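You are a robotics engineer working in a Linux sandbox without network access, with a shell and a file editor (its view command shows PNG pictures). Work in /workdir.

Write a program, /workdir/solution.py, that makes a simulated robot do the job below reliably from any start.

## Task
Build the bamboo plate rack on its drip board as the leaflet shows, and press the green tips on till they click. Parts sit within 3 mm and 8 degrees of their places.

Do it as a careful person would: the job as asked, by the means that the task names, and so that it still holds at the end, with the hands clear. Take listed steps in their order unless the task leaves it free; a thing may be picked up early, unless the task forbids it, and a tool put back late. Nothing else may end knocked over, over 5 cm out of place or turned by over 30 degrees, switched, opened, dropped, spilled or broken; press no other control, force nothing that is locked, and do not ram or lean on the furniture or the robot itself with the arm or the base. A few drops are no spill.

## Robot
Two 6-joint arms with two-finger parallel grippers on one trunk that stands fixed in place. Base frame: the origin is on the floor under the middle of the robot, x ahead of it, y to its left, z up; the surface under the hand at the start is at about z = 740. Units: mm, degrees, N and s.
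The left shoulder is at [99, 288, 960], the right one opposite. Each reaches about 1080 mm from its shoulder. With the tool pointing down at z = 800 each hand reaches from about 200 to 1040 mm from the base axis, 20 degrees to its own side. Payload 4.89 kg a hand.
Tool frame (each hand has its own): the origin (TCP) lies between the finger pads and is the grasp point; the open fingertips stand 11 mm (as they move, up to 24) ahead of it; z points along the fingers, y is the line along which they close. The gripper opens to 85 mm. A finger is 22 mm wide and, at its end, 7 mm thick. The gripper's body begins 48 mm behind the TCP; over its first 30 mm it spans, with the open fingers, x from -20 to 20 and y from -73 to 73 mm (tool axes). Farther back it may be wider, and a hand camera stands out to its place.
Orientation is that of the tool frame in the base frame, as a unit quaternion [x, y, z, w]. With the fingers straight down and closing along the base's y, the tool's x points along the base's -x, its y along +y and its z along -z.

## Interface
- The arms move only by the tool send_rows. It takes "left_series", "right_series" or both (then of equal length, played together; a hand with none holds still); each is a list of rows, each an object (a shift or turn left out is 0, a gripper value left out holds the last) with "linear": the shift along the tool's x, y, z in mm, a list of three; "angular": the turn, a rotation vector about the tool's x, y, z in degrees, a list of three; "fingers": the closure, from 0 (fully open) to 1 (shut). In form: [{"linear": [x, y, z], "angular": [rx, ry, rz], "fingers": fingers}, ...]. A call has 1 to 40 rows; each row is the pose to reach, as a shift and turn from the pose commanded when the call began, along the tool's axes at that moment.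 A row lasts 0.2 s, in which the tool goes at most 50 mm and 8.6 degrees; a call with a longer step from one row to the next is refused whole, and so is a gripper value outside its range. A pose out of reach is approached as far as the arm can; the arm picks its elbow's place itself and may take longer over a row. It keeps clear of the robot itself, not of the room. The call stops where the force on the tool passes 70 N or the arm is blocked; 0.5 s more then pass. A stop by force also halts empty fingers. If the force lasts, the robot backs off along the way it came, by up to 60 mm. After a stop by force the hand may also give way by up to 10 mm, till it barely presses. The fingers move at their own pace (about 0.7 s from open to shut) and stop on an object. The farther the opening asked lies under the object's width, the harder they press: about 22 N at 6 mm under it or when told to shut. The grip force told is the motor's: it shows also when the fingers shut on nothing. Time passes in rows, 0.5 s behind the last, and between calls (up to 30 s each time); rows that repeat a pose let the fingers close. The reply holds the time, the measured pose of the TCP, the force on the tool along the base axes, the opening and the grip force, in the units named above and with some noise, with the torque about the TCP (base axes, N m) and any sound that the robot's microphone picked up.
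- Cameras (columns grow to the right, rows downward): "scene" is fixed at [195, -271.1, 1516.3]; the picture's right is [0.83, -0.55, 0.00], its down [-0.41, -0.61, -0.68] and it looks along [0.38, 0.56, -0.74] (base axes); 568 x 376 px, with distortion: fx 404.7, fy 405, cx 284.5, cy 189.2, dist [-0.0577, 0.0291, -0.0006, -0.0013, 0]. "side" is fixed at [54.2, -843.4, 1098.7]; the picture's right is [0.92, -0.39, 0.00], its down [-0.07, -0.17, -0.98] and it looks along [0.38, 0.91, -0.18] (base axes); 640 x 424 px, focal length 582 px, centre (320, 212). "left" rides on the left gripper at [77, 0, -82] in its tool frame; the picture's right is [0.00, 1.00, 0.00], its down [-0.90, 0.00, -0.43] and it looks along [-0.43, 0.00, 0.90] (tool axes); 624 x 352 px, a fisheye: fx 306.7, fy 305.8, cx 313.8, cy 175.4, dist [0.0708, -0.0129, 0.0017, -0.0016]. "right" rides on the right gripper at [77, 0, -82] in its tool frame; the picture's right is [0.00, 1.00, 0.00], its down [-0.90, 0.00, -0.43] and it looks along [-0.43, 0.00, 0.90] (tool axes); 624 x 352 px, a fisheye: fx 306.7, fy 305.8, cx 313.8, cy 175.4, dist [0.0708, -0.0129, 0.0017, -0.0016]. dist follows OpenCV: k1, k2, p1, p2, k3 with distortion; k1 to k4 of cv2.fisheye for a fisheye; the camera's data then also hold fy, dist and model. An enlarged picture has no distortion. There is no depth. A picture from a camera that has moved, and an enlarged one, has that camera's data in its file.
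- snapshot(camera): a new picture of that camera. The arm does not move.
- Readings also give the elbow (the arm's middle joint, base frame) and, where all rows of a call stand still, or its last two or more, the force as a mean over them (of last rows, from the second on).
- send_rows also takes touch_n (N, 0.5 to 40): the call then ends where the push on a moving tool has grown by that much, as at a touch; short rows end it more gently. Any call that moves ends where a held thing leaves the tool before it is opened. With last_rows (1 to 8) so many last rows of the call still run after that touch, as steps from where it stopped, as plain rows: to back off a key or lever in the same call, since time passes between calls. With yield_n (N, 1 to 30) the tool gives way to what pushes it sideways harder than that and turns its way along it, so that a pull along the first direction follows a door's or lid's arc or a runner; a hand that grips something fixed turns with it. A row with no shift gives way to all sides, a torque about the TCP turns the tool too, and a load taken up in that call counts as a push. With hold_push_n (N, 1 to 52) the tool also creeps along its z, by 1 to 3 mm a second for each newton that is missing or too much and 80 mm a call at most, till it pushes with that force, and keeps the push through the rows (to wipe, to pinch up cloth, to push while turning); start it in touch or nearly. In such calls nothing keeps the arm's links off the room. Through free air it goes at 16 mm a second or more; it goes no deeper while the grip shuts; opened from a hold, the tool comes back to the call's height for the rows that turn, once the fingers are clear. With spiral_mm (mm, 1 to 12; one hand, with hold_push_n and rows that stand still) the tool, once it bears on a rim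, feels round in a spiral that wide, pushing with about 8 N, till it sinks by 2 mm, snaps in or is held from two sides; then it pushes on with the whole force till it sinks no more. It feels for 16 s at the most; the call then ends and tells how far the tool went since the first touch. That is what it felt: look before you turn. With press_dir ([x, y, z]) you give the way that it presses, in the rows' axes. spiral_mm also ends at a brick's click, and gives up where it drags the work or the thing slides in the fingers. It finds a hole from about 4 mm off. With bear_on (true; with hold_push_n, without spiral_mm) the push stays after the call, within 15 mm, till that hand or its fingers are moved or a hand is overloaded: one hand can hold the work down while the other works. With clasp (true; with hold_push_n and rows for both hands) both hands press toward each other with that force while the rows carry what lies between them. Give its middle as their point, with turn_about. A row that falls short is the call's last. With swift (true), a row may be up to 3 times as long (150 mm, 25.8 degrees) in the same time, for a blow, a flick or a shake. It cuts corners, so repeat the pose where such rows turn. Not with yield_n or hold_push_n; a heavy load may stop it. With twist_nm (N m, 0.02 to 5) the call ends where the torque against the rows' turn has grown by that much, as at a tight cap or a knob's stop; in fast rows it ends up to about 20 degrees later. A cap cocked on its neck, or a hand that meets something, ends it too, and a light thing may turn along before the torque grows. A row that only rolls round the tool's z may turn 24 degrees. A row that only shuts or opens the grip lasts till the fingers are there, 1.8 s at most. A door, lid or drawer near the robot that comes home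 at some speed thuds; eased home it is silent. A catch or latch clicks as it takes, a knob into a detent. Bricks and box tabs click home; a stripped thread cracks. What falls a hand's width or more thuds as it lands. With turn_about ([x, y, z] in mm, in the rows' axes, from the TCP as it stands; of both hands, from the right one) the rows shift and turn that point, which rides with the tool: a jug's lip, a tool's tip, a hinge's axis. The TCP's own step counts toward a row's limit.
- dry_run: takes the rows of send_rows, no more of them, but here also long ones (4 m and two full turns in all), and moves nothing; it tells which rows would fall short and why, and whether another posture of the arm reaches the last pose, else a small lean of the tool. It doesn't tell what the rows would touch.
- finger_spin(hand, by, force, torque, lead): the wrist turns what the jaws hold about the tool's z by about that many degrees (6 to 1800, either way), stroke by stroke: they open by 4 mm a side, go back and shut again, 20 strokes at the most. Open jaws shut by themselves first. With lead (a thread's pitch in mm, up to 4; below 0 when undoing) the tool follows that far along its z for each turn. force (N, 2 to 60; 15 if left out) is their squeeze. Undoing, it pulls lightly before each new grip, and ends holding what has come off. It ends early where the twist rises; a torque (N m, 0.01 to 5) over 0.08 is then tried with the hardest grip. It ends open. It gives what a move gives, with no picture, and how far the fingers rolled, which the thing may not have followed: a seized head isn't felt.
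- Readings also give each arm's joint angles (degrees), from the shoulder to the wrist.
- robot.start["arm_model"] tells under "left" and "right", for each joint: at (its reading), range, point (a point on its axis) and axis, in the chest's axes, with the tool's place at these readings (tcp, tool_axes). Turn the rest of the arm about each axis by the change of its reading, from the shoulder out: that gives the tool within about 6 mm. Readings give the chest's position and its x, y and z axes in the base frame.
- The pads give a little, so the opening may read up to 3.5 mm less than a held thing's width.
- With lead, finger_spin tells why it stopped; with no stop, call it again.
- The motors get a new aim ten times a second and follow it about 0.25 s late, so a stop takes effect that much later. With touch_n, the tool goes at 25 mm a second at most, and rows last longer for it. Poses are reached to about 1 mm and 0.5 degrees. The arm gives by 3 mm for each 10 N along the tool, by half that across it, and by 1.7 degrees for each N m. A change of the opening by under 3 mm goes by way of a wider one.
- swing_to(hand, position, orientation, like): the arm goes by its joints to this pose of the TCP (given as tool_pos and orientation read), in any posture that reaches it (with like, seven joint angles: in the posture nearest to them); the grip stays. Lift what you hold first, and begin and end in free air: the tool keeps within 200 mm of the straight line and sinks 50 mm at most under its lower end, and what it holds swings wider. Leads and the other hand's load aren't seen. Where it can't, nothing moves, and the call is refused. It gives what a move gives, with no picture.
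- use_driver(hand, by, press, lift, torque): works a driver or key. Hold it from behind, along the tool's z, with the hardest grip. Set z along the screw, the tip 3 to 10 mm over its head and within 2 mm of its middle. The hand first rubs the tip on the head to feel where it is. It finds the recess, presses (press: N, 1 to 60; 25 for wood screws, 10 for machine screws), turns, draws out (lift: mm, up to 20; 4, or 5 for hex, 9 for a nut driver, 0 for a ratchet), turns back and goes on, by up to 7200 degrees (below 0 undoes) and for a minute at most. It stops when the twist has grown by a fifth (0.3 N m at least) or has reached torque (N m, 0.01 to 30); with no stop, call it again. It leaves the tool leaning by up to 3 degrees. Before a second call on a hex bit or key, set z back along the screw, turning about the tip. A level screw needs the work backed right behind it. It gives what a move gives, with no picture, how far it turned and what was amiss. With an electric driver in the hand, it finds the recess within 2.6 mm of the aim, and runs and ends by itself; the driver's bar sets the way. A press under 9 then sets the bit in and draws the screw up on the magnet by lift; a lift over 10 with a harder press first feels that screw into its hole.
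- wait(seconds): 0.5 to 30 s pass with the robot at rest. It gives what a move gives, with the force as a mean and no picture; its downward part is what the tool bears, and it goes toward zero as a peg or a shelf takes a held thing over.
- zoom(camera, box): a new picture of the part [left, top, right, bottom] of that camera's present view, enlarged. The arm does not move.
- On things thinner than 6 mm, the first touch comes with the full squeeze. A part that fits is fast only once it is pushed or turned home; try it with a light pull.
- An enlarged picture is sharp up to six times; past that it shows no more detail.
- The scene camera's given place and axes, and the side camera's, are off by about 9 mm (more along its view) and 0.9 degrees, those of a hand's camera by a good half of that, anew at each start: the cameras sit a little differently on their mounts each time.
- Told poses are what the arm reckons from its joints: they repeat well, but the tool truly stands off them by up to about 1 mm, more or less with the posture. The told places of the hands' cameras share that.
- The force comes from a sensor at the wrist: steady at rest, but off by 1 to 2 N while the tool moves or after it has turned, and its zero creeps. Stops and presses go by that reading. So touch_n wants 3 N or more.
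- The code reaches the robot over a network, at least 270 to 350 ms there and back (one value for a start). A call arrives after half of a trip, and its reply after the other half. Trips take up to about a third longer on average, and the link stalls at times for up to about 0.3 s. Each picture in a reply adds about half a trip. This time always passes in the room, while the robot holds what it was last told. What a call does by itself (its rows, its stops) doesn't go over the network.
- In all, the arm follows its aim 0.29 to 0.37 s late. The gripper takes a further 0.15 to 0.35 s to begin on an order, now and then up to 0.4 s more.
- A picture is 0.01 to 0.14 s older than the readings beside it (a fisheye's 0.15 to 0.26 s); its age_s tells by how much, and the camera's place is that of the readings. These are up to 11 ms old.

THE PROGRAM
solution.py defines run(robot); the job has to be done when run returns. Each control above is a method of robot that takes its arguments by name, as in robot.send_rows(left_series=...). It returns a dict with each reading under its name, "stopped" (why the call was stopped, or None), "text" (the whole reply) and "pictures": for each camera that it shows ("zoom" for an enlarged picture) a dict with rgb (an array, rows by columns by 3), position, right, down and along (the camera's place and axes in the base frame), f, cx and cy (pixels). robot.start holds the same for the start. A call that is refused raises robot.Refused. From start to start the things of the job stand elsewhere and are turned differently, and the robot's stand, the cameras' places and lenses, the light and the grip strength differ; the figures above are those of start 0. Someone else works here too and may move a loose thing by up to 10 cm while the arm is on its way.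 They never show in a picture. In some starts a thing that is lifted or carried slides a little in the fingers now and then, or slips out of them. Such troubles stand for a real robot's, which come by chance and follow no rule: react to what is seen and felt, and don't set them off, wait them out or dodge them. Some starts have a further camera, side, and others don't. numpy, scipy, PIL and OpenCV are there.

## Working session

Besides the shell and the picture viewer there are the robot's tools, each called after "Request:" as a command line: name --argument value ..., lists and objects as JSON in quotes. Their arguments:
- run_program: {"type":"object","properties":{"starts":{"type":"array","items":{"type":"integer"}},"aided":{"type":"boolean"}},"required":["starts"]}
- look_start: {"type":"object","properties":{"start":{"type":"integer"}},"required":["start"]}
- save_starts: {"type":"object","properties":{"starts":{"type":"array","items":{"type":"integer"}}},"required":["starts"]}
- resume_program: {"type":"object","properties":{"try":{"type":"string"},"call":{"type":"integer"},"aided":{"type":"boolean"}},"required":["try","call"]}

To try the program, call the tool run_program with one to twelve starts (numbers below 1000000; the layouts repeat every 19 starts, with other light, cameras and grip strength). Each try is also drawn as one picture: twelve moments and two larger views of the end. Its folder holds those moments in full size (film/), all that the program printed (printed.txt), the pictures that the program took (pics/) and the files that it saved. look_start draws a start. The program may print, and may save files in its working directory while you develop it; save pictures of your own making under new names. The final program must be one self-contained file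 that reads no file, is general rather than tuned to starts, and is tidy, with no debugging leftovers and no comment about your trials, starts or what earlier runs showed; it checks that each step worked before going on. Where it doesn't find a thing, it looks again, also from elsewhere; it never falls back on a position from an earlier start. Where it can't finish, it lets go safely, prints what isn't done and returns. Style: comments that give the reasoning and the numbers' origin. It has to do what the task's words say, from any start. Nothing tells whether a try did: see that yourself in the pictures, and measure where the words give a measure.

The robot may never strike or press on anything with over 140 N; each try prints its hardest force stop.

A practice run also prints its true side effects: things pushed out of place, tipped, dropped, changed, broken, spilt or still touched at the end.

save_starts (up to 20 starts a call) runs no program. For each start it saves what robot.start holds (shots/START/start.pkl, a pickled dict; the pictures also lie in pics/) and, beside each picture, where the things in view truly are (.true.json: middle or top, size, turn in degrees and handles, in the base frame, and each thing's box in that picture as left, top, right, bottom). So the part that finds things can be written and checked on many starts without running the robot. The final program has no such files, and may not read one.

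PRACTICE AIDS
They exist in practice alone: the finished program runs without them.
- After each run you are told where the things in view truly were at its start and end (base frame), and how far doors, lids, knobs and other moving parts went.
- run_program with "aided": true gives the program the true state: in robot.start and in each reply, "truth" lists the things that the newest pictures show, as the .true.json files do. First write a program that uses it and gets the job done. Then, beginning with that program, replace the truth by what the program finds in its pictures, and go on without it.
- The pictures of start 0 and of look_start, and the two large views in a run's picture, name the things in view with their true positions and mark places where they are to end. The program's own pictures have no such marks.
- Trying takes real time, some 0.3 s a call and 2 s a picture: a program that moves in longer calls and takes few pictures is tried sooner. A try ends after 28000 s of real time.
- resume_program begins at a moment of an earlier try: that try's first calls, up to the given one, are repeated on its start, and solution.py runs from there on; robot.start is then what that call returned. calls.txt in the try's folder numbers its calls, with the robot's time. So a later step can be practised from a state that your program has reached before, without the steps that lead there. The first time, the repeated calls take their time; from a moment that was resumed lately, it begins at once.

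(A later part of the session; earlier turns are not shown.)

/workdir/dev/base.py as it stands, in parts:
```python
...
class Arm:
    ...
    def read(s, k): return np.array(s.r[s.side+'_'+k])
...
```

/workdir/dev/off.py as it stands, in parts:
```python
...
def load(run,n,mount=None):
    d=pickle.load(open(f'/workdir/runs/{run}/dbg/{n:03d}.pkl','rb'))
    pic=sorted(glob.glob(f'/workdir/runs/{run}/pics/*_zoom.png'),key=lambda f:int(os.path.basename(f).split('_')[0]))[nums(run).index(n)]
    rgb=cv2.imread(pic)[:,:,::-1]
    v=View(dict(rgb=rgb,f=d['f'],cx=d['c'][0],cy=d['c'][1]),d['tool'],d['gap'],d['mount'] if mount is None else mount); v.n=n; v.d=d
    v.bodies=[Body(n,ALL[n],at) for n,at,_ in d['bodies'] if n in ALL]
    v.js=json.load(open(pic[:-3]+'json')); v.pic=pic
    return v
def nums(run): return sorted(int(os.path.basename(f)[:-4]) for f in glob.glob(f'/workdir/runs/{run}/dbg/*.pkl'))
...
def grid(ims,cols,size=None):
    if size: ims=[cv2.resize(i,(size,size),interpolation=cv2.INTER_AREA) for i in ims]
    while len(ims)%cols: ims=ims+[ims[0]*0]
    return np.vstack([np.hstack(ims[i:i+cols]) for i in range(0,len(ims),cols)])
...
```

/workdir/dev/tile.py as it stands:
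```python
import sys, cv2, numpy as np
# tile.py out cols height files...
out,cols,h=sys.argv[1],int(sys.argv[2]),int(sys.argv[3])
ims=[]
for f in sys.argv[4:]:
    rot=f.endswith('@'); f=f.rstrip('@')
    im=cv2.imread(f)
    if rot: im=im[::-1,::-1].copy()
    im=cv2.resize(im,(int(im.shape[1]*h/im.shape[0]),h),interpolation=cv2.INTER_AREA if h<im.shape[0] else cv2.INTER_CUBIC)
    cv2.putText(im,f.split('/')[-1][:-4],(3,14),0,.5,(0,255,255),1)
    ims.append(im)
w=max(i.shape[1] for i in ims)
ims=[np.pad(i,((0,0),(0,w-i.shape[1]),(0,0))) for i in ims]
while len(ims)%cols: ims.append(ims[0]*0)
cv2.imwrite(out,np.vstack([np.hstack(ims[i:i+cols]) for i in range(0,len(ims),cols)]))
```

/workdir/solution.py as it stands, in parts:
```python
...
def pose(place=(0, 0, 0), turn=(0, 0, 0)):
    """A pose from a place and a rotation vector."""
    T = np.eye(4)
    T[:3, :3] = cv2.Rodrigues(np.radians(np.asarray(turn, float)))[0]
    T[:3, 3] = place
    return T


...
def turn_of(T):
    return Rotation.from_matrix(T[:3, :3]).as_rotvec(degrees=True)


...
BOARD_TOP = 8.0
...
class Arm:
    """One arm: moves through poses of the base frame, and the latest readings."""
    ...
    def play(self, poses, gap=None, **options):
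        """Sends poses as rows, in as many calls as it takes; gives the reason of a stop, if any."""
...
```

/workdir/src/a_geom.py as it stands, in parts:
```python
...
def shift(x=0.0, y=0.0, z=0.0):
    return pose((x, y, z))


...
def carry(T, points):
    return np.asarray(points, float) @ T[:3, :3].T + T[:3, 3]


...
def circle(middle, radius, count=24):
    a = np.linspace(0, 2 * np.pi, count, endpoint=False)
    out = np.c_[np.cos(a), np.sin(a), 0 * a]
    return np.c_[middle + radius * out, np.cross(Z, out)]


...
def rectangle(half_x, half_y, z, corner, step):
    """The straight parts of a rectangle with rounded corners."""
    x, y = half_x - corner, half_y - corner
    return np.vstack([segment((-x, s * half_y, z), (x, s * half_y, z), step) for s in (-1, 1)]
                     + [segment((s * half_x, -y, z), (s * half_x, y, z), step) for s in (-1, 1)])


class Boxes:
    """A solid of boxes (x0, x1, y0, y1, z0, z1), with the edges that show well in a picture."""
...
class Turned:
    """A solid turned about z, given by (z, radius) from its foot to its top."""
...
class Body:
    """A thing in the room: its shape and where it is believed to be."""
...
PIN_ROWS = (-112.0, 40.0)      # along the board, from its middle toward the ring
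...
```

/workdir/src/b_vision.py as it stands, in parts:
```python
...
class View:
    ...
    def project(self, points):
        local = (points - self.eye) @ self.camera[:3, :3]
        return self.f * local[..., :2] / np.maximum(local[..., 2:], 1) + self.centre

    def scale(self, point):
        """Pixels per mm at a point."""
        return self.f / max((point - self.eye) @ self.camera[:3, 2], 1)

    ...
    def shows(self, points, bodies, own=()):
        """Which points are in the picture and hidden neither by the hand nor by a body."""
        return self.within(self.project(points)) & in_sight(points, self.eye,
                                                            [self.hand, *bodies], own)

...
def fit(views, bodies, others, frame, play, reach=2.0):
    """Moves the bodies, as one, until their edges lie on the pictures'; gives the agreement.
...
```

Request:
run_program --starts '[28,16]' --aided true

```text
start 28: the program ran to its end; ended at 233 s after 110 calls; force stops 0; side effects: dr foot is still touched; picture: runs/011_start28/film.png
truly, at the start (base frame, mm): drip board middle [713.0, 246.0, 750.0], turned -93.0 degrees; cross bar middle [695.0, 472.0, 750.0], turned -48.0 degrees; long rail middle [426.0, 436.0, 751.0], turned 74.0 degrees; cross bar middle [580.0, 466.0, 750.0], turned -83.0 degrees; long rail middle [557.0, 282.0, 751.0], turned -99.0 degrees; short peg middle [541.0, 66.0, 790.0], turned -103.0 degrees; short peg middle [531.0, 23.0, 790.0], turned -103.0 degrees; short peg middle [584.0, 56.0, 790.0], turned -103.0 degrees; short peg middle [574.0, 14.0, 790.0], turned -103.0 degrees; short peg middle [626.0, 47.0, 790.0], turned -103.0 degrees; short peg middle [617.0, 4.0, 790.0], turned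 -103.0 degrees; tall peg middle [669.0, 37.0, 808.0], turned -103.0 degrees; tall peg middle [659.0, -6.0, 808.0], turned -103.0 degrees; tall peg middle [712.0, 27.0, 808.0], turned -103.0 degrees; tall peg middle [702.0, -16.0, 808.0], turned -103.0 degrees; spoon pot middle [400.0, 175.0, 783.0], turned 165.0 degrees
truly, at the end (base frame, mm): drip board middle [704.0, 245.0, 750.0], turned -91.0 degrees; cross bar middle [695.0, 472.0, 750.0], turned -48.0 degrees; long rail middle [426.0, 436.0, 751.0], turned 74.0 degrees; cross bar middle [739.0, 319.0, 821.0], turned -2.0 degrees; long rail middle [557.0, 282.0, 751.0], turned -99.0 degrees; short peg middle [541.0, 66.0, 790.0], turned -103.0 degrees; short peg middle [531.0, 23.0, 790.0], turned -103.0 degrees; short peg middle [584.0, 56.0, 790.0], turned -103.0 degrees; short peg middle [574.0, 14.0, 790.0], turned -103.0 degrees; short peg middle [626.0, 47.0, 790.0], turned -103.0 degrees; short peg middle [617.0, 4.0, 790.0], turned -103.0 degrees; tall peg middle [669.0, 37.0, 808.0], turned -103.0 degrees; tall peg middle [659.0, -6.0, 808.0], turned -103.0 degrees; tall peg middle [712.0, 27.0, 808.0], turned -103.0 degrees; tall peg middle [702.0, -16.0, 808.0], turned -103.0 degrees; spoon pot middle [400.0, 175.0, 783.0], turned 165.0 degrees
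cross bar: the cross bar stopped 2 mm short of home; trying again
cross bar: the cross bar stopped 2 mm short of home; trying again
cross bar: the hand fell short of its goal; trying again
cross bar: the place of the cross bar does not show as it should; trying again
cross bar: the place of the cross bar does not show as it should; trying again
cross bar: the place of the cross bar does not show as it should; trying again
cross bar: the place of the cross bar does not show as it should; trying again
    r = f0(self, *a, **k)
  File "solution.py", line 1404, in install
    raise Mishap(f'a {seat.name} could not be set in')
<run_path>.Mishap: a cross bar could not be set in

 real 333s cpu 21s

start 16: the program ran to its end; ended at 188 s after 96 calls; force stops 0; side effects: dr foot is still touched; picture: runs/011_start16/film.png
truly, at the start (base frame, mm): drip board middle [752.0, 210.0, 750.0], turned -88.0 degrees; cross bar middle [743.0, 388.0, 750.0], turned -2.0 degrees; long rail middle [477.0, 269.0, 751.0], turned 42.0 degrees; cross bar middle [753.0, 451.0, 750.0], turned -16.0 degrees; long rail middle [632.0, 228.0, 751.0], turned -90.0 degrees; short peg middle [662.0, 23.0, 790.0], turned -92.0 degrees; short peg middle [660.0, -21.0, 790.0], turned -92.0 degrees; short peg middle [706.0, 21.0, 790.0], turned -92.0 degrees; short peg middle [704.0, -23.0, 790.0], turned -92.0 degrees; short peg middle [750.0, 20.0, 790.0], turned -92.0 degrees; short peg middle [748.0, -24.0, 790.0], turned -92.0 degrees; tall peg middle [794.0, 18.0, 808.0], turned -92.0 degrees; tall peg middle [792.0, -26.0, 808.0], turned -92.0 degrees; tall peg middle [838.0, 17.0, 808.0], turned -92.0 degrees; tall peg middle [836.0, -27.0, 808.0], turned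 -92.0 degrees; spoon pot middle [596.0, 402.0, 783.0], turned -118.0 degrees
truly, at the end (base frame, mm): drip board middle [749.0, 213.0, 750.0], turned -87.0 degrees; cross bar middle [742.0, 320.0, 845.0], turned 3.0 degrees; long rail middle [477.0, 269.0, 751.0], turned 42.0 degrees; cross bar middle [753.0, 451.0, 750.0], turned -16.0 degrees; long rail middle [632.0, 228.0, 751.0], turned -90.0 degrees; short peg middle [662.0, 23.0, 790.0], turned -92.0 degrees; short peg middle [660.0, -21.0, 790.0], turned -92.0 degrees; short peg middle [706.0, 21.0, 790.0], turned -92.0 degrees; short peg middle [704.0, -23.0, 790.0], turned -92.0 degrees; short peg middle [750.0, 20.0, 790.0], turned -92.0 degrees; short peg middle [748.0, -24.0, 790.0], turned -92.0 degrees; tall peg middle [794.0, 18.0, 808.0], turned -92.0 degrees; tall peg middle [792.0, -26.0, 808.0], turned -92.0 degrees; tall peg middle [838.0, 17.0, 808.0], turned -92.0 degrees; tall peg middle [836.0, -27.0, 808.0], turned -92.0 degrees; spoon pot middle [596.0, 402.0, 783.0], turned -118.0 degrees
cross bar: the place of the cross bar does not show as it should; trying again
cross bar: the place of the cross bar does not show as it should; trying again
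cross bar: the place of the cross bar does not show as it should; trying again
cross bar: the place of the cross bar does not show as it should; trying again
cross bar: the place of the cross bar does not show as it should; trying again
cross bar: the place of the cross bar does not show as it should; trying again
cross bar: the place of the cross bar does not show as it should; trying again
    r = f0(self, *a, **k)
  File "solution.py", line 1404, in install
    raise Mishap(f'a {seat.name} could not be set in')
<run_path>.Mishap: a cross bar could not be set in

 real 255s cpu 21s
```

```bash
cd /workdir && for r in 011_start28 011_start16; do grep -n 'calib\|board' runs/$r/log.txt; sed -n '/== cross/,$p' runs/$r/log.txt | head -42 | cut -c1-330; done
```

```text
10:  . calib True [ 4.44  2.17 -4.05] [ 0.17 -0.07 -0.03] table 740.17
16:  . fit v25 board(713.2,246.6,740.2|87.3 t0.0) x1 agree 0.89 moved [-0.67  1.01  0.  ] [0.   0.   0.34]
== cross bar call 37 t=79.1
  . survey [] ['long rail(557.4,282.1,740.2|-99.1 t0.0)', 'long rail(427.0,436.6,740.2|-106.5 t0.0)', 'cross bar(696.1,471.7,740.2|132.0 t0.0)', 'cross bar(580.4,465.6,740.2|96.8 t0.0)', 'tip(603.1,125.8,740.2|0.0 t0.0)', 'tip(489.1,186.9,740.2|0.0 t0.0)', 'tip(535.7,408.3,740.2|0.0 t0.0)', 'tip(494.5,371.8,740.2|0.0 t0.0)', 'sp
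  . plan cross bar(580.4,465.6,740.2|96.8 t0.0) w18 cost 9 yaw -83 lean [30.  4.] at [-6.8 -0.  28.7] to seat
  . c38 t84.7 n17  p [580.7, 458.9, 808.8] y-82.95 F [2.5, -3.5, 0.3] gap 38.0 
  . fit v40 cross bar(580.2,465.9,740.2|96.7 t0.0) x1 agree 1.00 moved [-0.18  0.27  0.  ] [ 0.    0.   -0.09]
  . c41 t87.9 n1  p [580.7, 459.1, 794.9] y-83.37 F [3.2, -3.7, -0.6] gap 38.0 
  . c42 t90.0 n6 {'touch_n': 5} p [580.7, 459.2, 768.8] y-83.45 F [0.1, 0.5, 1.9] gap 38.0 
  . c43 t91.8 n1  p [580.6, 459.1, 768.7] y-83.37 F [0.0, 0.6, 1.5] gap 18.0 
  . c44 t93.4 n3  p [580.5, 459.1, 798.8] y-83.37 F [0.8, 0.7, -0.7] gap 18.0 
  . c45 t98.1 n17  p [749.0, 321.7, 808.0] y-2.37 F [-3.2, 2.4, -2.5] gap 18.0 
  . fit v47 cross bar(742.0,322.1,779.5|177.4 t0.1) x1 agree 0.93 moved [ 0.06 -0.03  0.13] [-0.02 -0.21  0.11]
  . in hand moved [ 0.06 -0.03  0.13] [-0.02 -0.21  0.11] foot [-0.   -0.04  0.1 ]
  . fit v47 pin(701.0,359.2,748.2|-92.6 t0.0) x2 agree 0.62 moved [-0.42 -0.07  0.  ] [0.   0.   0.02]
  . home [724.88 358.13 776.76] yaw -2.53 seat cross bar(718.0,358.4,748.2|-2.6 t0.0)
  . c48 t102.1 n4  p [724.1, 357.8, 799.5] y-2.37 F [-3.4, 2.0, -2.1] gap 18.0 
  . c49 t103.5 n2  p [724.2, 358.0, 791.8] y-2.37 F [-3.9, 2.0, -1.4] gap 18.0 
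  . c50 t104.8 n2  p [725.1, 358.2, 791.7] y-2.49 F [-3.7, 2.4, -2.7] gap 18.0 
  . c51 t106.1 n2  p [725.1, 358.2, 791.7] y-2.37 F [-3.8, 2.0, -2.8] gap 18.0 
  . c52 t107.5 n2  p [724.3, 357.9, 791.6] y-2.96 F [-2.7, 3.1, -1.9] gap 18.0 
  . c53 t110.0 n9 {'touch_n': 5} p [724.5, 357.7, 779.7] y-2.96 F [-0.7, 0.0, 0.4] gap 18.0 stopped in row 8 (left hand): TOUCH
  . c54 t117.3 n6 {'hold_push_n': 15, 'spiral_mm': 3} p [722.0, 359.8, 779.6] y-2.14 F [0.2, -0.3, 0.2] gap 18.0 the left tool went since the first touch: [-2.5, 2.1, -0.2] | stopped in row 6 (left hand): it sank and bears again, or is held from two sides; the commanded pose is now the measured one
  . c55 t119.4 n6 {'hold_push_n': 12} p [722.1, 359.7, 779.6] y-2.14 F [-2.6, 0.2, 10.9] gap 18.0 
  . short 2.8
cross bar: the cross bar stopped 3 mm short of home; trying again
  . c56 t121.0 n3  p [722.1, 360.1, 803.7] y-2.26 F [-0.4, -0.6, -1.1] gap 18.0 
  . c57 t123.0 n4  p [749.3, 322.7, 803.0] y-2.73 F [-0.6, -0.3, -0.7] gap 18.0 
cross bar: the hand fell short of its goal; trying again
  . c58 t124.5 n3  p [749.3, 322.8, 833.1] y-2.73 F [-1.1, -0.6, -1.1] gap 18.0 
  . c59 t126.3 n3  p [748.9, 321.7, 809.2] y-2.61 F [-0.2, 0.3, -1.2] gap 18.0 
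  . fit v61 cross bar(742.2,322.1,780.8|177.2 t0.6) x1 agree 0.98 moved [ 0.08  0.01 -0.14] [-0.03 -0.45  0.06]
  . in hand moved [ 0.08  0.01 -0.14] [-0.03 -0.45  0.06] foot [-0.05  0.01 -0.21]
  . fit v61 pin(698.3,360.4,748.2|-92.6 t0.0) x2 agree 0.62 moved [-2.66  1.23  0.  ] [0.   0.   0.01]
  . home [722.3  359.36 776.55] yaw -2.45 seat cross bar(715.3,359.6,748.2|-2.6 t0.0)
  . c62 t130.4 n4  p [722.0, 359.6, 800.0] y-2.61 F [-0.5, -0.2, -0.4] gap 18.0 
  . c63 t131.8 n2  p [722.6, 359.9, 791.9] y-2.61 F [-0.6, 0.6, -0.5] gap 18.0 
  . c64 t133.2 n2  p [722.2, 358.8, 791.9] y-2.14 F [-0.8, 0.1, -0.6] gap 18.0 
  . c65 t134.5 n2  p [721.6, 359.3, 791.6] y-2.61 F [-0.6, 0.1, -0.5] gap 18.0 
  . c66 t135.8 n2  p [722.6, 359.9, 790.4] y-2.61 F [-1.4, 0.0, -0.2] gap 18.0 
  . c67 t138.4 n9 {'touch_n': 5} p [722.7, 359.4, 779.3] y-2.61 F [0.2, 0.1, 1.3] gap 18.0 stopped in row 9 (left hand): TOUCH
  . c68 t146.1 n6 {'hold_push_n': 15, 'spiral_mm': 3} p [721.4, 357.4, 779.0] y-2.26 F [1.3, 0.7, 1.0] gap 18.0 the left tool went since the first touch: [-1.1, -1.9, -0.3] | stopped in row 6 (left hand): it sank and bears again, or is held from two sides; the commanded pose is now the measured one
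  . c69 t148.2 n6 {'hold_push_n': 12} p [721.5, 357.4, 778.9] y-2.26 F [-2.2, 1.0, 10.7] gap 18.0 
  . short 2.3
11:  . calib True [ 3.38 -2.15 -2.27] [ 0.1  -0.59 -0.27] table 740.23
17:  . fit v28 board(752.1,211.7,740.2|92.5 t0.0) x1 agree 0.61 moved [-1.67  2.12  0.  ] [ 0.    0.   -0.55]
== cross bar call 43 t=88.8
  . survey [] ['long rail(632.3,229.4,740.2|-90.0 t0.0)', 'long rail(476.4,270.4,740.2|-137.9 t0.0)', 'cross bar(743.0,389.0,740.2|178.2 t0.0)', 'tip(610.1,81.8,740.2|0.0 t0.0)', 'spoon pot(595.4,402.5,740.2|0.0 t0.0)', 'tip(553.1,67.5,740.2|0.0 t0.0)', 'cross bar(753.2,453.1,740.2|164.4 t0.0)', 'tip(461.6,168.9,740.2|0.0 t0.0)'
  . plan cross bar(743.0,389.0,740.2|178.2 t0.0) w65.4 cost 13 yaw -92 lean [10. -0.] at [-0.   2.6 30.5] to seat
  . c44 t94.0 n13  p [742.5, 386.4, 811.0] y-91.87 F [1.0, 0.1, -0.5] gap 71.0 
  . fit v46 cross bar(742.6,388.8,740.2|178.2 t0.0) x1 agree 1.00 moved [ 0.21 -0.2   0.  ] [ 0.    0.   -0.03]
  . c47 t97.4 n1  p [742.6, 386.4, 796.9] y-91.87 F [1.3, 0.4, -0.7] gap 71.0 
  . c48 t99.6 n6 {'touch_n': 5} p [742.2, 386.0, 770.5] y-91.87 F [-0.1, 0.2, 0.1] gap 71.0 
  . c49 t101.9 n1  p [742.1, 385.9, 771.0] y-91.87 F [-0.6, -0.3, 0.4] gap 65.3 
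  . c50 t103.5 n3  p [742.3, 386.0, 800.7] y-91.87 F [-0.4, 0.0, -0.4] gap 65.3 
  . c51 t105.7 n5  p [747.3, 320.2, 836.0] y-87.88 F [0.0, 0.3, -0.5] gap 65.3 
  . fit v53 cross bar(747.1,323.1,805.4|-177.8 t0.4) x1 agree 0.98 moved [-0.05  0.07 -0.23] [ 0.02 -0.19  0.02]
  . in hand moved [-0.05  0.07 -0.23] [ 0.02 -0.19  0.02] foot [-0.12  0.07 -0.24]
  . fit v53 pin(730.3,323.1,748.2|-87.6 t0.0) x2 agree 0.51 moved [-0.02  0.19  0.  ] [ 0.    0.   -0.03]
  . home [747.36 320.96 778.78] yaw -87.56 seat cross bar(747.3,323.8,748.2|2.4 t0.0)
  . c54 t109.7 n4  p [747.2, 320.7, 801.7] y-87.80 F [-0.2, 0.2, -0.2] gap 65.3 
  . c55 t111.0 n2  p [747.1, 320.7, 793.1] y-87.80 F [-0.4, 0.2, -0.1] gap 65.3 
  . c56 t112.5 n2  p [747.3, 320.8, 794.3] y-87.32 F [-0.4, -0.2, -0.8] gap 65.3 
  . c57 t113.8 n2  p [746.9, 321.7, 794.4] y-87.32 F [0.0, 0.0, -0.5] gap 65.3 
  . c58 t115.2 n2  p [747.2, 320.6, 793.3] y-87.80 F [-0.2, -0.2, -0.5] gap 65.3 
  . c59 t117.8 n9 {'touch_n': 5} p [747.3, 320.7, 782.2] y-87.80 F [0.4, -0.2, 1.1] gap 65.3 stopped in row 8 (left hand): TOUCH
  . c60 t135.4 n6 {'hold_push_n': 15, 'spiral_mm': 3} p [743.3, 322.6, 781.3] y-86.99 F [1.3, -6.7, 5.0] gap 65.3 the left tool went since the first touch: [-4.0, 2.1, -0.8]
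  . c61 t137.6 n6 {'hold_push_n': 12} p [743.3, 322.7, 781.3] y-86.58 F [-2.0, -5.2, 10.3] gap 65.3 
  . short 2.5
cross bar: the cross bar stopped 3 mm short of home; trying again
  . c62 t139.2 n3  p [742.9, 324.8, 805.3] y-86.42 F [-0.2, 0.2, -0.7] gap 65.3 
  . c63 t140.9 n3  p [747.5, 323.6, 830.0] y-87.48 F [-0.1, 0.0, -0.3] gap 65.3 
cross bar: the hand fell short of its goal; trying again
  . c64 t142.5 n3  p [747.5, 323.3, 859.8] y-87.48 F [-0.5, -0.3, -0.2] gap 65.3 
  . c65 t144.3 n3  p [747.1, 320.6, 835.9] y-87.48 F [0.0, 0.3, 0.0] gap 65.3 
  . fit v67 cross bar(747.0,323.2,805.9|-177.5 t0.1) x1 agree 0.98 moved [-0.1  -0.01 -0.7 ] [-0.02 -0.14  0.04]
  . in hand moved [-0.1  -0.01 -0.7 ] [-0.02 -0.14  0.04] foot [-0.14 -0.01 -0.71]
  . fit v67 pin(728.5,321.4,748.2|-87.6 t0.0) x2 agree 0.17 moved [-1.81 -1.66  0.  ] [ 0.    0.   -0.01]
cross bar: the place of the cross bar does not show as it should; trying again
  . c68 t148.0 n3  p [746.6, 320.7, 865.5] y-87.48 F [0.5, -0.3, -0.5] gap 65.3 
  . c69 t149.8 n3  p [745.6, 319.8, 834.9] y-87.48 F [0.2, 0.1, 0.2] gap 65.3 
  . fit v71 cross bar(745.5,322.3,805.3|-177.5 t0.2) x1 agree 0.96 moved [ 0.01  0.01 -0.03] [ 0.   -0.08  0.01]
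  . in hand moved [ 0.01  0.01 -0.03] [ 0.   -0.08  0.01] foot [-0.01  0.01 -0.04]
  . fit v71 pin(728.3,321.4,748.2|-87.6 t0.0) x2 agree 0.14 moved [-0.22 -0.01  0.  ] [0. 0. 0.]
cross bar: the place of the cross bar does not show as it should; trying again
  . c72 t153.8 n3  p [745.2, 319.6, 865.2] y-87.48 F [0.6, -0.2, -0.5] gap 65.3 
  . c73 t155.5 n3  p [745.2, 319.6, 834.5] y-87.40 F [-0.4, -0.1, 0.3] gap 65.3 
  . fit v75 cross bar(745.4,322.4,804.7|-177.5 t0.3) x1 agree 0.98 moved [0.01 0.   0.01] [ 0.   -0.05 -0.  ]
```

```bash
cd /workdir
cat > dev/exp1.py <<'E'
def run(robot):
    a=Arm(robot,'left'); A=a.aim.copy()
    def st(tag,want):
        m=a.measured; return f"{tag}[{m[0,3]-A[0,3]:.1f} {m[1,3]-A[1,3]:.1f} {m[2,3]-A[2,3]:.1f} {turn_of(m@inv(A))[2]:.2f}]"
    def P(x=0,y=0,z=0,r=0): 
        p=pose(A[:3,3]); return p@pose((x,y,z),r*Z)@inv(p)@A
    for name,d in (('x',.2),('y',.2),('r',.1)):
        o=[]
        for k in list(range(1,9))+list(range(7,-1,-1)):
            a.play([P(**{name:k*d})]); o.append(st(f'{k*d:.1f}',0))
        print(name,' '.join(o))
    o=[]
    for k in range(8):
        a.play([P(4,4,0,2)]*2+[P(2,2,0,1),P(.2*k,.2*k,0,.1*k)]+[P(.2*k,.2*k,0,.1*k)]); o.append(st(f'{k*.2:.1f}',0))
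    print('same side',' '.join(o)); o=[]
    for k in range(6):
        a.play([P(-4,-4,0,-2)]*2+[P(-2,-2,0,-1),P(.2*k,.2*k,0,.1*k)]+[P(.2*k,.2*k,0,.1*k)]); o.append(st(f'{k*.2:.1f}',0))
    print('other side',' '.join(o)); o=[]
    for k in range(3):
        a.play([a.aim]*10); o.append(st('rest',0))
    print(' '.join(o)); print(a.reply['text'])
E
cat src/[a-z]_*.py dev/exp1.py > solution.py; python3 dev/tile.py dev/t.png 3 520 runs/011_start28/dbg/025.jpg runs/011_start28/dbg/047.jpg runs/011_start16/dbg/053.jpg
```

```text
(no output)
```

Request:
resume_program --try "011_start28" --call 45

```text
start 28: the program ran to its end; ended at 189 s after 65 calls; force stops 0; side effects: dr foot is still touched; picture: runs/012_start28/film.png
truly, at the start (base frame, mm): drip board middle [713.0, 246.0, 750.0], turned -93.0 degrees; cross bar middle [695.0, 472.0, 750.0], turned -48.0 degrees; long rail middle [426.0, 436.0, 751.0], turned 74.0 degrees; cross bar middle [580.0, 466.0, 750.0], turned -83.0 degrees; long rail middle [557.0, 282.0, 751.0], turned -99.0 degrees; short peg middle [541.0, 66.0, 790.0], turned -103.0 degrees; short peg middle [531.0, 23.0, 790.0], turned -103.0 degrees; short peg middle [584.0, 56.0, 790.0], turned -103.0 degrees; short peg middle [574.0, 14.0, 790.0], turned -103.0 degrees; short peg middle [626.0, 47.0, 790.0], turned -103.0 degrees; short peg middle [617.0, 4.0, 790.0], turned -103.0 degrees; tall peg middle [669.0, 37.0, 808.0], turned -103.0 degrees; tall peg middle [659.0, -6.0, 808.0], turned -103.0 degrees; tall peg middle [712.0, 27.0, 808.0], turned -103.0 degrees; tall peg middle [702.0, -16.0, 808.0], turned -103.0 degrees; spoon pot middle [400.0, 175.0, 783.0], turned 165.0 degrees
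truly, at the end (base frame, mm): drip board middle [713.0, 246.0, 750.0], turned -93.0 degrees; cross bar middle [695.0, 472.0, 750.0], turned -48.0 degrees; long rail middle [426.0, 436.0, 751.0], turned 74.0 degrees; cross bar middle [744.0, 323.0, 790.0], turned -2.0 degrees; long rail middle [557.0, 282.0, 751.0], turned -99.0 degrees; short peg middle [541.0, 66.0, 790.0], turned -103.0 degrees; short peg middle [531.0, 23.0, 790.0], turned -103.0 degrees; short peg middle [584.0, 56.0, 790.0], turned -103.0 degrees; short peg middle [574.0, 14.0, 790.0], turned -103.0 degrees; short peg middle [626.0, 47.0, 790.0], turned -103.0 degrees; short peg middle [617.0, 4.0, 790.0], turned -103.0 degrees; tall peg middle [669.0, 37.0, 808.0], turned -103.0 degrees; tall peg middle [659.0, -6.0, 808.0], turned -103.0 degrees; tall peg middle [712.0, 27.0, 808.0], turned -103.0 degrees; tall peg middle [702.0, -16.0, 808.0], turned -103.0 degrees; spoon pot middle [400.0, 175.0, 783.0], turned 165.0 degrees
x 0.2[-0.1 0.2 0.1 -0.00] 0.4[-0.1 0.1 0.1 -0.14] 0.6[0.8 0.4 -0.2 -0.00] 0.8[0.9 0.3 0.0 -0.11] 1.0[0.9 0.3 0.0 -0.11] 1.2[0.9 0.3 0.0 -0.11] 1.4[0.8 0.3 0.0 -0.11] 1.6[2.3 -0.4 0.4 -0.00] 1.4[2.3 -0.3 0.6 -0.00] 1.2[2.3 -0.4 0.6 -0.00] 1.0[1.0 0.5 0.6 -0.00] 0.8[0.8 0.4 0.4 -0.00] 0.6[0.8 0.4 0.4 -0.00] 0.4[0.8 0.5 0.4 -0.00] 0.2[0.8 0.4 0.4 -0.00] 0.0[-0.2 0.1 0.7 -0.00]
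y 0.2[-0.3 0.1 0.6 -0.00] 0.4[-0.3 0.1 0.7 -0.00] 0.6[-0.3 0.1 0.7 -0.00] 0.8[0.2 1.5 0.5 0.00] 1.0[0.2 1.4 0.6 -0.00] 1.2[0.2 1.4 0.6 -0.00] 1.4[0.2 1.4 0.6 -0.00] 1.6[0.2 1.4 0.6 -0.00] 1.4[0.2 1.4 0.6 -0.00] 1.2[0.2 1.4 0.6 -0.00] 1.0[0.2 1.4 0.6 -0.00] 0.8[0.2 1.4 0.6 -0.00] 0.6[0.2 1.4 0.6 -0.00] 0.4[0.2 1.4 0.6 -0.00] 0.2[0.8 0.7 0.3 -0.00] 0.0[-0.2 0.1 0.6 -0.00]
r 0.1[-0.2 0.2 0.5 -0.00] 0.2[-0.2 0.2 0.5 -0.00] 0.3[-0.2 0.2 0.5 -0.00] 0.4[-0.2 0.2 0.5 -0.00] 0.5[-0.2 0.2 0.4 0.47] 0.6[-0.2 0.2 0.4 0.47] 0.7[-0.2 0.2 0.5 0.47] 0.8[-0.2 0.2 0.4 0.47] 0.7[-0.2 0.2 0.4 0.47] 0.6[-0.2 0.2 0.4 0.47] 0.5[-0.2 0.2 0.4 0.47] 0.4[-0.2 0.2 0.4 0.47] 0.3[-0.2 0.2 0.4 -0.11] 0.2[-0.2 0.2 0.4 -0.00] 0.1[-0.2 0.2 0.4 -0.00] 0.0[-0.2 0.2 0.4 -0.00]
same side 0.0[0.7 0.5 0.5 -0.14] 0.2[0.6 0.6 0.9 -0.22] 0.4[0.5 0.5 0.2 -0.19] 0.6[1.0 1.0 0.5 0.03] 0.8[0.9 0.9 0.9 0.03] 1.0[1.8 1.2 0.5 0.11] 1.2[1.3 1.4 0.5 0.25] 1.4[2.1 1.3 0.9 0.39]
other side 0.0[0.4 0.0 0.6 -0.22] 0.2[0.8 0.0 0.5 -0.14] 0.4[0.4 0.3 0.4 -0.00] 0.6[1.0 0.6 0.3 -0.00] 0.8[1.4 1.1 0.4 -0.14] 1.0[1.6 1.1 0.3 0.14]
rest[1.7 1.1 0.5 0.14] rest[1.7 1.1 0.5 0.14] rest[1.7 1.1 0.5 0.14]
time: 188.4
left_tool_pos: [750.7, 322.9, 808.3]
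left_orientation: [0.019, 0.965, 0.005, -0.261]
left_force: [-3.5, 2.4, -3.2]
left_mean force: [-3.86, 2.33, -3.06]
left_moment: [-0.24, -0.25, 0.19]
left_finger_gap: 18.0
left_gripper_force: 30.7
left_joint angles: [-2.3, 55.9, 0.0, 53.5, 79.2, 92.3, -4.0]
left_elbow: [411.9, 427.2, 1197.9]
right_tool_pos: [449.8, -450.2, 1080.4]
right_orientation: [0.0, 1.0, 0.001, 0.0]
right_force: [-0.5, 0.0, -0.2]
right_mean force: [-0.48, -0.06, -0.11]
right_moment: [-0.01, -0.05, 0.03]
right_finger_gap: 85.3
right_gripper_force: 0.0
right_joint angles: [-24.5, -16.7, 0.0, 113.2, 96.5, 89.9, -24.5]
right_elbow: [-48.1, -363.1, 1367.1]
left joints allow a turn about the tool's z of: [170.0, -170.0]
chest position: [0.1, 0.2, 960.0]
chest axes: [[1.0, 0.0, 0.0], [0.0, 1.0, 0.0], [0.0, 0.0, 1.0]]
```

View /workdir/dev/t.png

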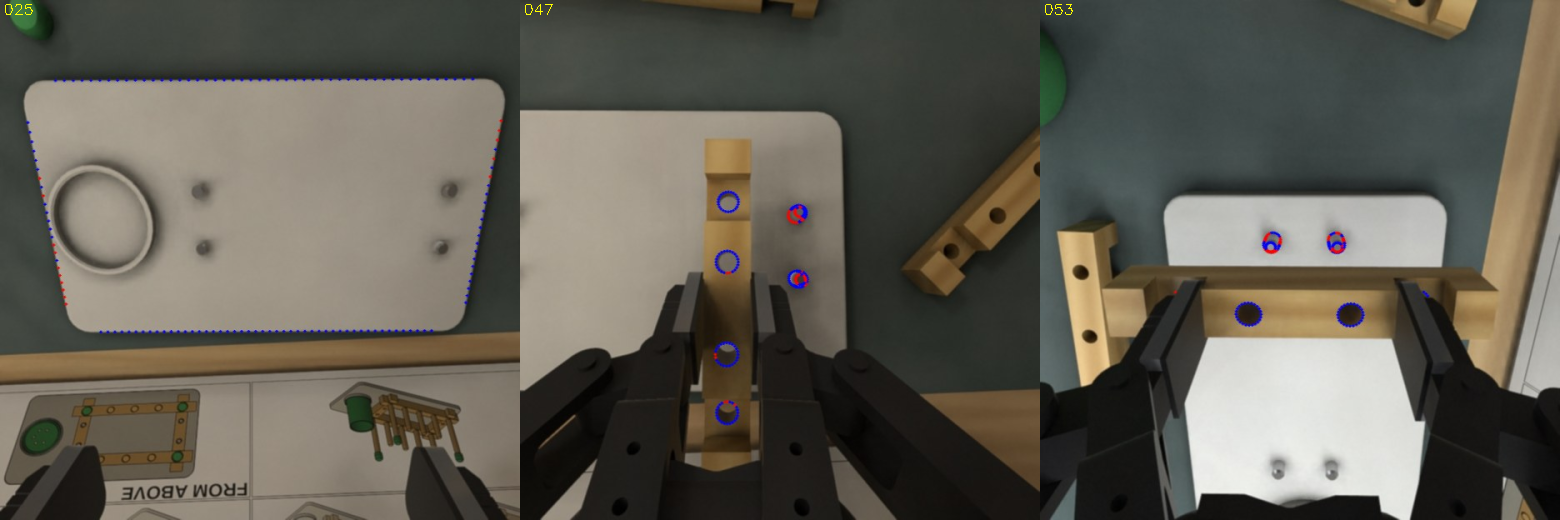

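```bash
cd /workdir && cat > dev/t4.py <<'E'
exec(open('dev/off.py').read())
ims=[]
for run,ns,last in (('011_start28',None,47),('011_start16',None,53)):
    L=load(run,last); M=L.mount; tab=L.d['table']
    V=[load(run,n,M) for n in nums(run) if n<=last]
    b0=[b for b in L.bodies if b.name=='board'][0]
    for top in (8,9,10,11,12):
        o=[]
        for hx,hy in ((138,75),(137,74),(136,74),(137.5,75)):
            b=Body('board',Boxes([(-hx,hx,-hy,hy,0,top)],[rectangle(hx,hy,top,18,5)]),b0.at.copy())
            o.append(fit(V[1:-1],[b],[],b.at,(3,3,0,0,0,1),2))
        print(run,top,np.array(o))
    b=Body('board',Boxes([(-137,137,-74,74,0,10)],[rectangle(137,74,10,18,5)]),b0.at.copy()); print(fit(V[1:-1],[b],[],b.at,(3,3,3,0,0,1),2),b.at[2,3]-tab); b.at[2,3]=tab
    for x in PIN_ROWS:
        for y in (-17,17):
            p=Body('pin',Turned([(0,4),(7.5,4),(10,2.5)]),b.at@shift(x,y,10))
            W=[v for v in V if v.scale(p.middle)>1.9]
            print('pin',round(fit(W,[p],[],p.at,(2,2,2,0,0,0),1.5),2),(inv(b.at)@p.at)[:3,3])
    for ri,ro in ((29,32),(29,33),(29.5,33.5),(30,33),(30,34),(28.5,32.5)):
        p=Body('ring',Turned([(0,ro),(10,ro)],[circle(10*Z,ri,60)]),b.at@shift(102,0,10))
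        print('ring',ri,ro,round(fit(V[1:-1],[p],[],p.at,(2,2,2,0,0,0),2),2),(inv(b.at)@p.at)[:3,3])
    for v in V:
        P=carry(b.at,(-112,17,15))
        if v.scale(P)>2.1 and v.shows(P[None],[]).all():
            c=v.project(P); s=v.scale(P); A=np.array([[10/s,0,130-c[0]*10/s],[0,10/s,130-c[1]*10/s]])
            ims.append(cv2.warpAffine(cv2.imread(v.pic),A,(260,260),flags=cv2.INTER_CUBIC))
cv2.imwrite('dev/t.png',grid(ims,6))
E
python3 dev/t4.py
```

```text
011_start28 8 [0.54 0.38 0.39 0.43]
011_start28 9 [0.7  0.48 0.47 0.59]
011_start28 10 [0.94 0.78 0.77 0.84]
011_start28 11 [0.73 0.74 0.72 0.67]
011_start28 12 [0.48 0.53 0.51 0.57]
0.7851604451121212 0.5897510699311397
pin 0.58 [-111.54  -16.4     9.94]
pin 0.59 [-111.35   17.21    9.81]
pin 0.59 [ 40.22 -16.31   9.58]
pin 0.0 [40. 17. 10.]
ring 29 32 0.59 [101.42   0.84   9.39]
ring 29 33 0.45 [101.82   0.12   9.39]
ring 29.5 33.5 0.43 [102.45  -0.95   9.65]
ring 30 33 0.46 [102.54  -0.4    8.91]
ring 30 34 0.43 [102.68  -1.     9.56]
ring 28.5 32.5 0.53 [102.09   0.65   9.52]
011_start16 8 [0.46 0.3  0.26 0.36]
011_start16 9 [0.55 0.42 0.32 0.49]
011_start16 10 [0.77 0.59 0.58 0.7 ]
011_start16 11 [0.73 0.69 0.67 0.76]
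011_start16 12 [0.43 0.47 0.46 0.52]
0.6856184524626547 0.8713003364614451
pin 0.55 [-111.74  -16.36    9.92]
pin 0.52 [-111.66   17.62    9.8 ]
pin 0.58 [ 40.27 -16.51   9.69]
pin 0.59 [40.21 17.3   9.84]
ring 29 32 0.57 [101.63   0.92   9.28]
ring 29 33 0.4 [102.35   0.06   9.82]
ring 29.5 33.5 0.38 [102.77  -0.74  10.21]
ring 30 33 0.44 [102.83  -0.04   9.42]
ring 30 34 0.39 [102.63  -1.14  10.18]
ring 28.5 32.5 0.46 [102.07   1.2    8.72]
```

View /workdir/dev/t.png

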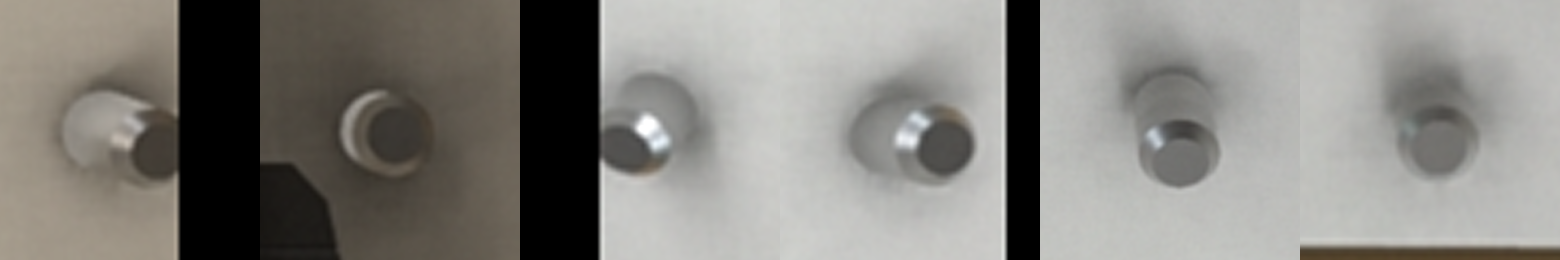

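```bash
cd /workdir && cat > dev/t4.py <<'E'
exec(open('dev/off.py').read())
for run,ns,last in (('011_start28',None,47),('011_start16',None,53),('010_start47',None,40)):
    L=load(run,last); M=L.mount; tab=L.d['table']
    V=[load(run,n,M) for n in nums(run) if n<=last]
    b0=[b for b in L.bodies if b.name=='board'][0]
    b=Body('board',Boxes([(-138,138,-75,75,0,10)],[rectangle(138,75,10,18,5)]),b0.at.copy()); print(fit(V[1:],[b],[],b.at,(3,3,3,0,0,1),2),b.at[2,3]-tab, tab)
    for prof in ([(0,4),(7.5,4),(10,2.5)],[(0,4),(8.8,4),(10,2.8)],[(0,4),(8,4),(10,2.8)],[(0,4),(7.6,4),(10,2.8)]):
      o=[]
      for x in PIN_ROWS:
        p=[Body('pin',Turned(prof,[circle(10*Z,prof[-1][1])]),b.at@shift(x,y,10)) for y in (-17,17)]
        W=[v for v in V if v.scale(p[0].middle)>1.7]
        o+=[round(fit(W,p,[],p[0].at,(2,2,2,0,0,0),1.5),2),(inv(b.at)@p[0].at)[:3,3]]
      print(prof[1:],*o)
    for ri,ro,h in ((29,32,10),(29,32,8),(29.5,32.5,8),(29.5,32.5,9),(30,33,8),(29,32,9)):
        p=Body('ring',Turned([(0,ro),(h,ro)],[circle(h*Z,ri,60)]),b.at@shift(102,0,10))
        print('ring',ri,ro,h,round(fit(V[1:-1],[p],[],p.at,(2,2,2,0,0,0),2),2),(inv(b.at)@p.at)[:3,3])
E
python3 dev/t4.py
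```

```text
0.9265942443028692 0.31048154694929053 740.1699084383142
[(7.5, 4), (10, 2.5)] 0.59 [-112.2   -17.5     9.42] 0.57 [ 39.48 -17.22   9.16]
[(8.8, 4), (10, 2.8)] 0.7 [-112.29  -17.49    9.29] 0.68 [ 39.49 -17.29   9.01]
[(8, 4), (10, 2.8)] 0.69 [-112.31  -17.54    9.41] 0.68 [ 39.5  -17.29   9.08]
[(7.6, 4), (10, 2.8)] 0.68 [-112.32  -17.54    9.41] 0.65 [ 39.51 -17.29   9.07]
ring 29 32 10 0.59 [100.7   -0.17   9.09]
ring 29 32 8 0.6 [100.69  -0.14  10.95]
ring 29.5 32.5 8 0.46 [101.62   0.3    8.53]
ring 29.5 32.5 9 0.45 [101.56   0.12   8.12]
ring 30 33 8 0.46 [102.03  -1.05  10.23]
ring 29 32 9 0.6 [100.69  -0.16  10.13]
0.7434331723799386 0.5645498645027374 740.2341374746618
[(7.5, 4), (10, 2.5)] 0.55 [-112.44  -17.3     9.18] 0.52 [ 39.42 -17.5    9.07]
[(8.8, 4), (10, 2.8)] 0.7 [-112.51  -17.33    8.91] 0.58 [ 39.52 -17.34   8.78]
[(8, 4), (10, 2.8)] 0.72 [-112.51  -17.34    9.04] 0.56 [ 39.52 -17.37   8.91]
[(7.6, 4), (10, 2.8)] 0.7 [-112.52  -17.34    9.05] 0.55 [ 39.53 -17.37   8.92]
ring 29 32 10 0.58 [100.84  -0.06   8.71]
ring 29 32 8 0.57 [100.78  -0.01  10.69]
ring 29.5 32.5 8 0.48 [101.61   0.21  10.  ]
ring 29.5 32.5 9 0.49 [101.6    0.19   9.11]
ring 30 33 8 0.44 [102.21   0.14   9.98]
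ring 29 32 9 0.57 [100.78  -0.08   9.84]
0.8509986006255364 0.01989089241669717 739.5126100270414
[(7.5, 4), (10, 2.5)] 0.59 [-112.43  -17.15    8.82] 0.62 [ 39.54 -17.3    8.99]
[(8.8, 4), (10, 2.8)] 0.69 [-112.5   -17.2     8.77] 0.69 [ 39.62 -17.19   8.78]
[(8, 4), (10, 2.8)] 0.7 [-112.49  -17.21    8.89] 0.69 [ 39.65 -17.17   8.86]
[(7.6, 4), (10, 2.8)] 0.7 [-112.54  -17.2     8.86] 0.69 [ 39.67 -17.16   8.86]
ring 29 32 10 0.56 [100.91   0.02   9.04]
ring 29 32 8 0.6 [100.82   0.02  11.1 ]
ring 29.5 32.5 8 0.47 [101.93   0.65   8.05]
ring 29.5 32.5 9 0.47 [101.81   0.51   8.09]
ring 30 33 8 0.47 [102.49   0.9    7.89]
ring 29 32 9 0.6 [100.81  -0.01  10.31]
```

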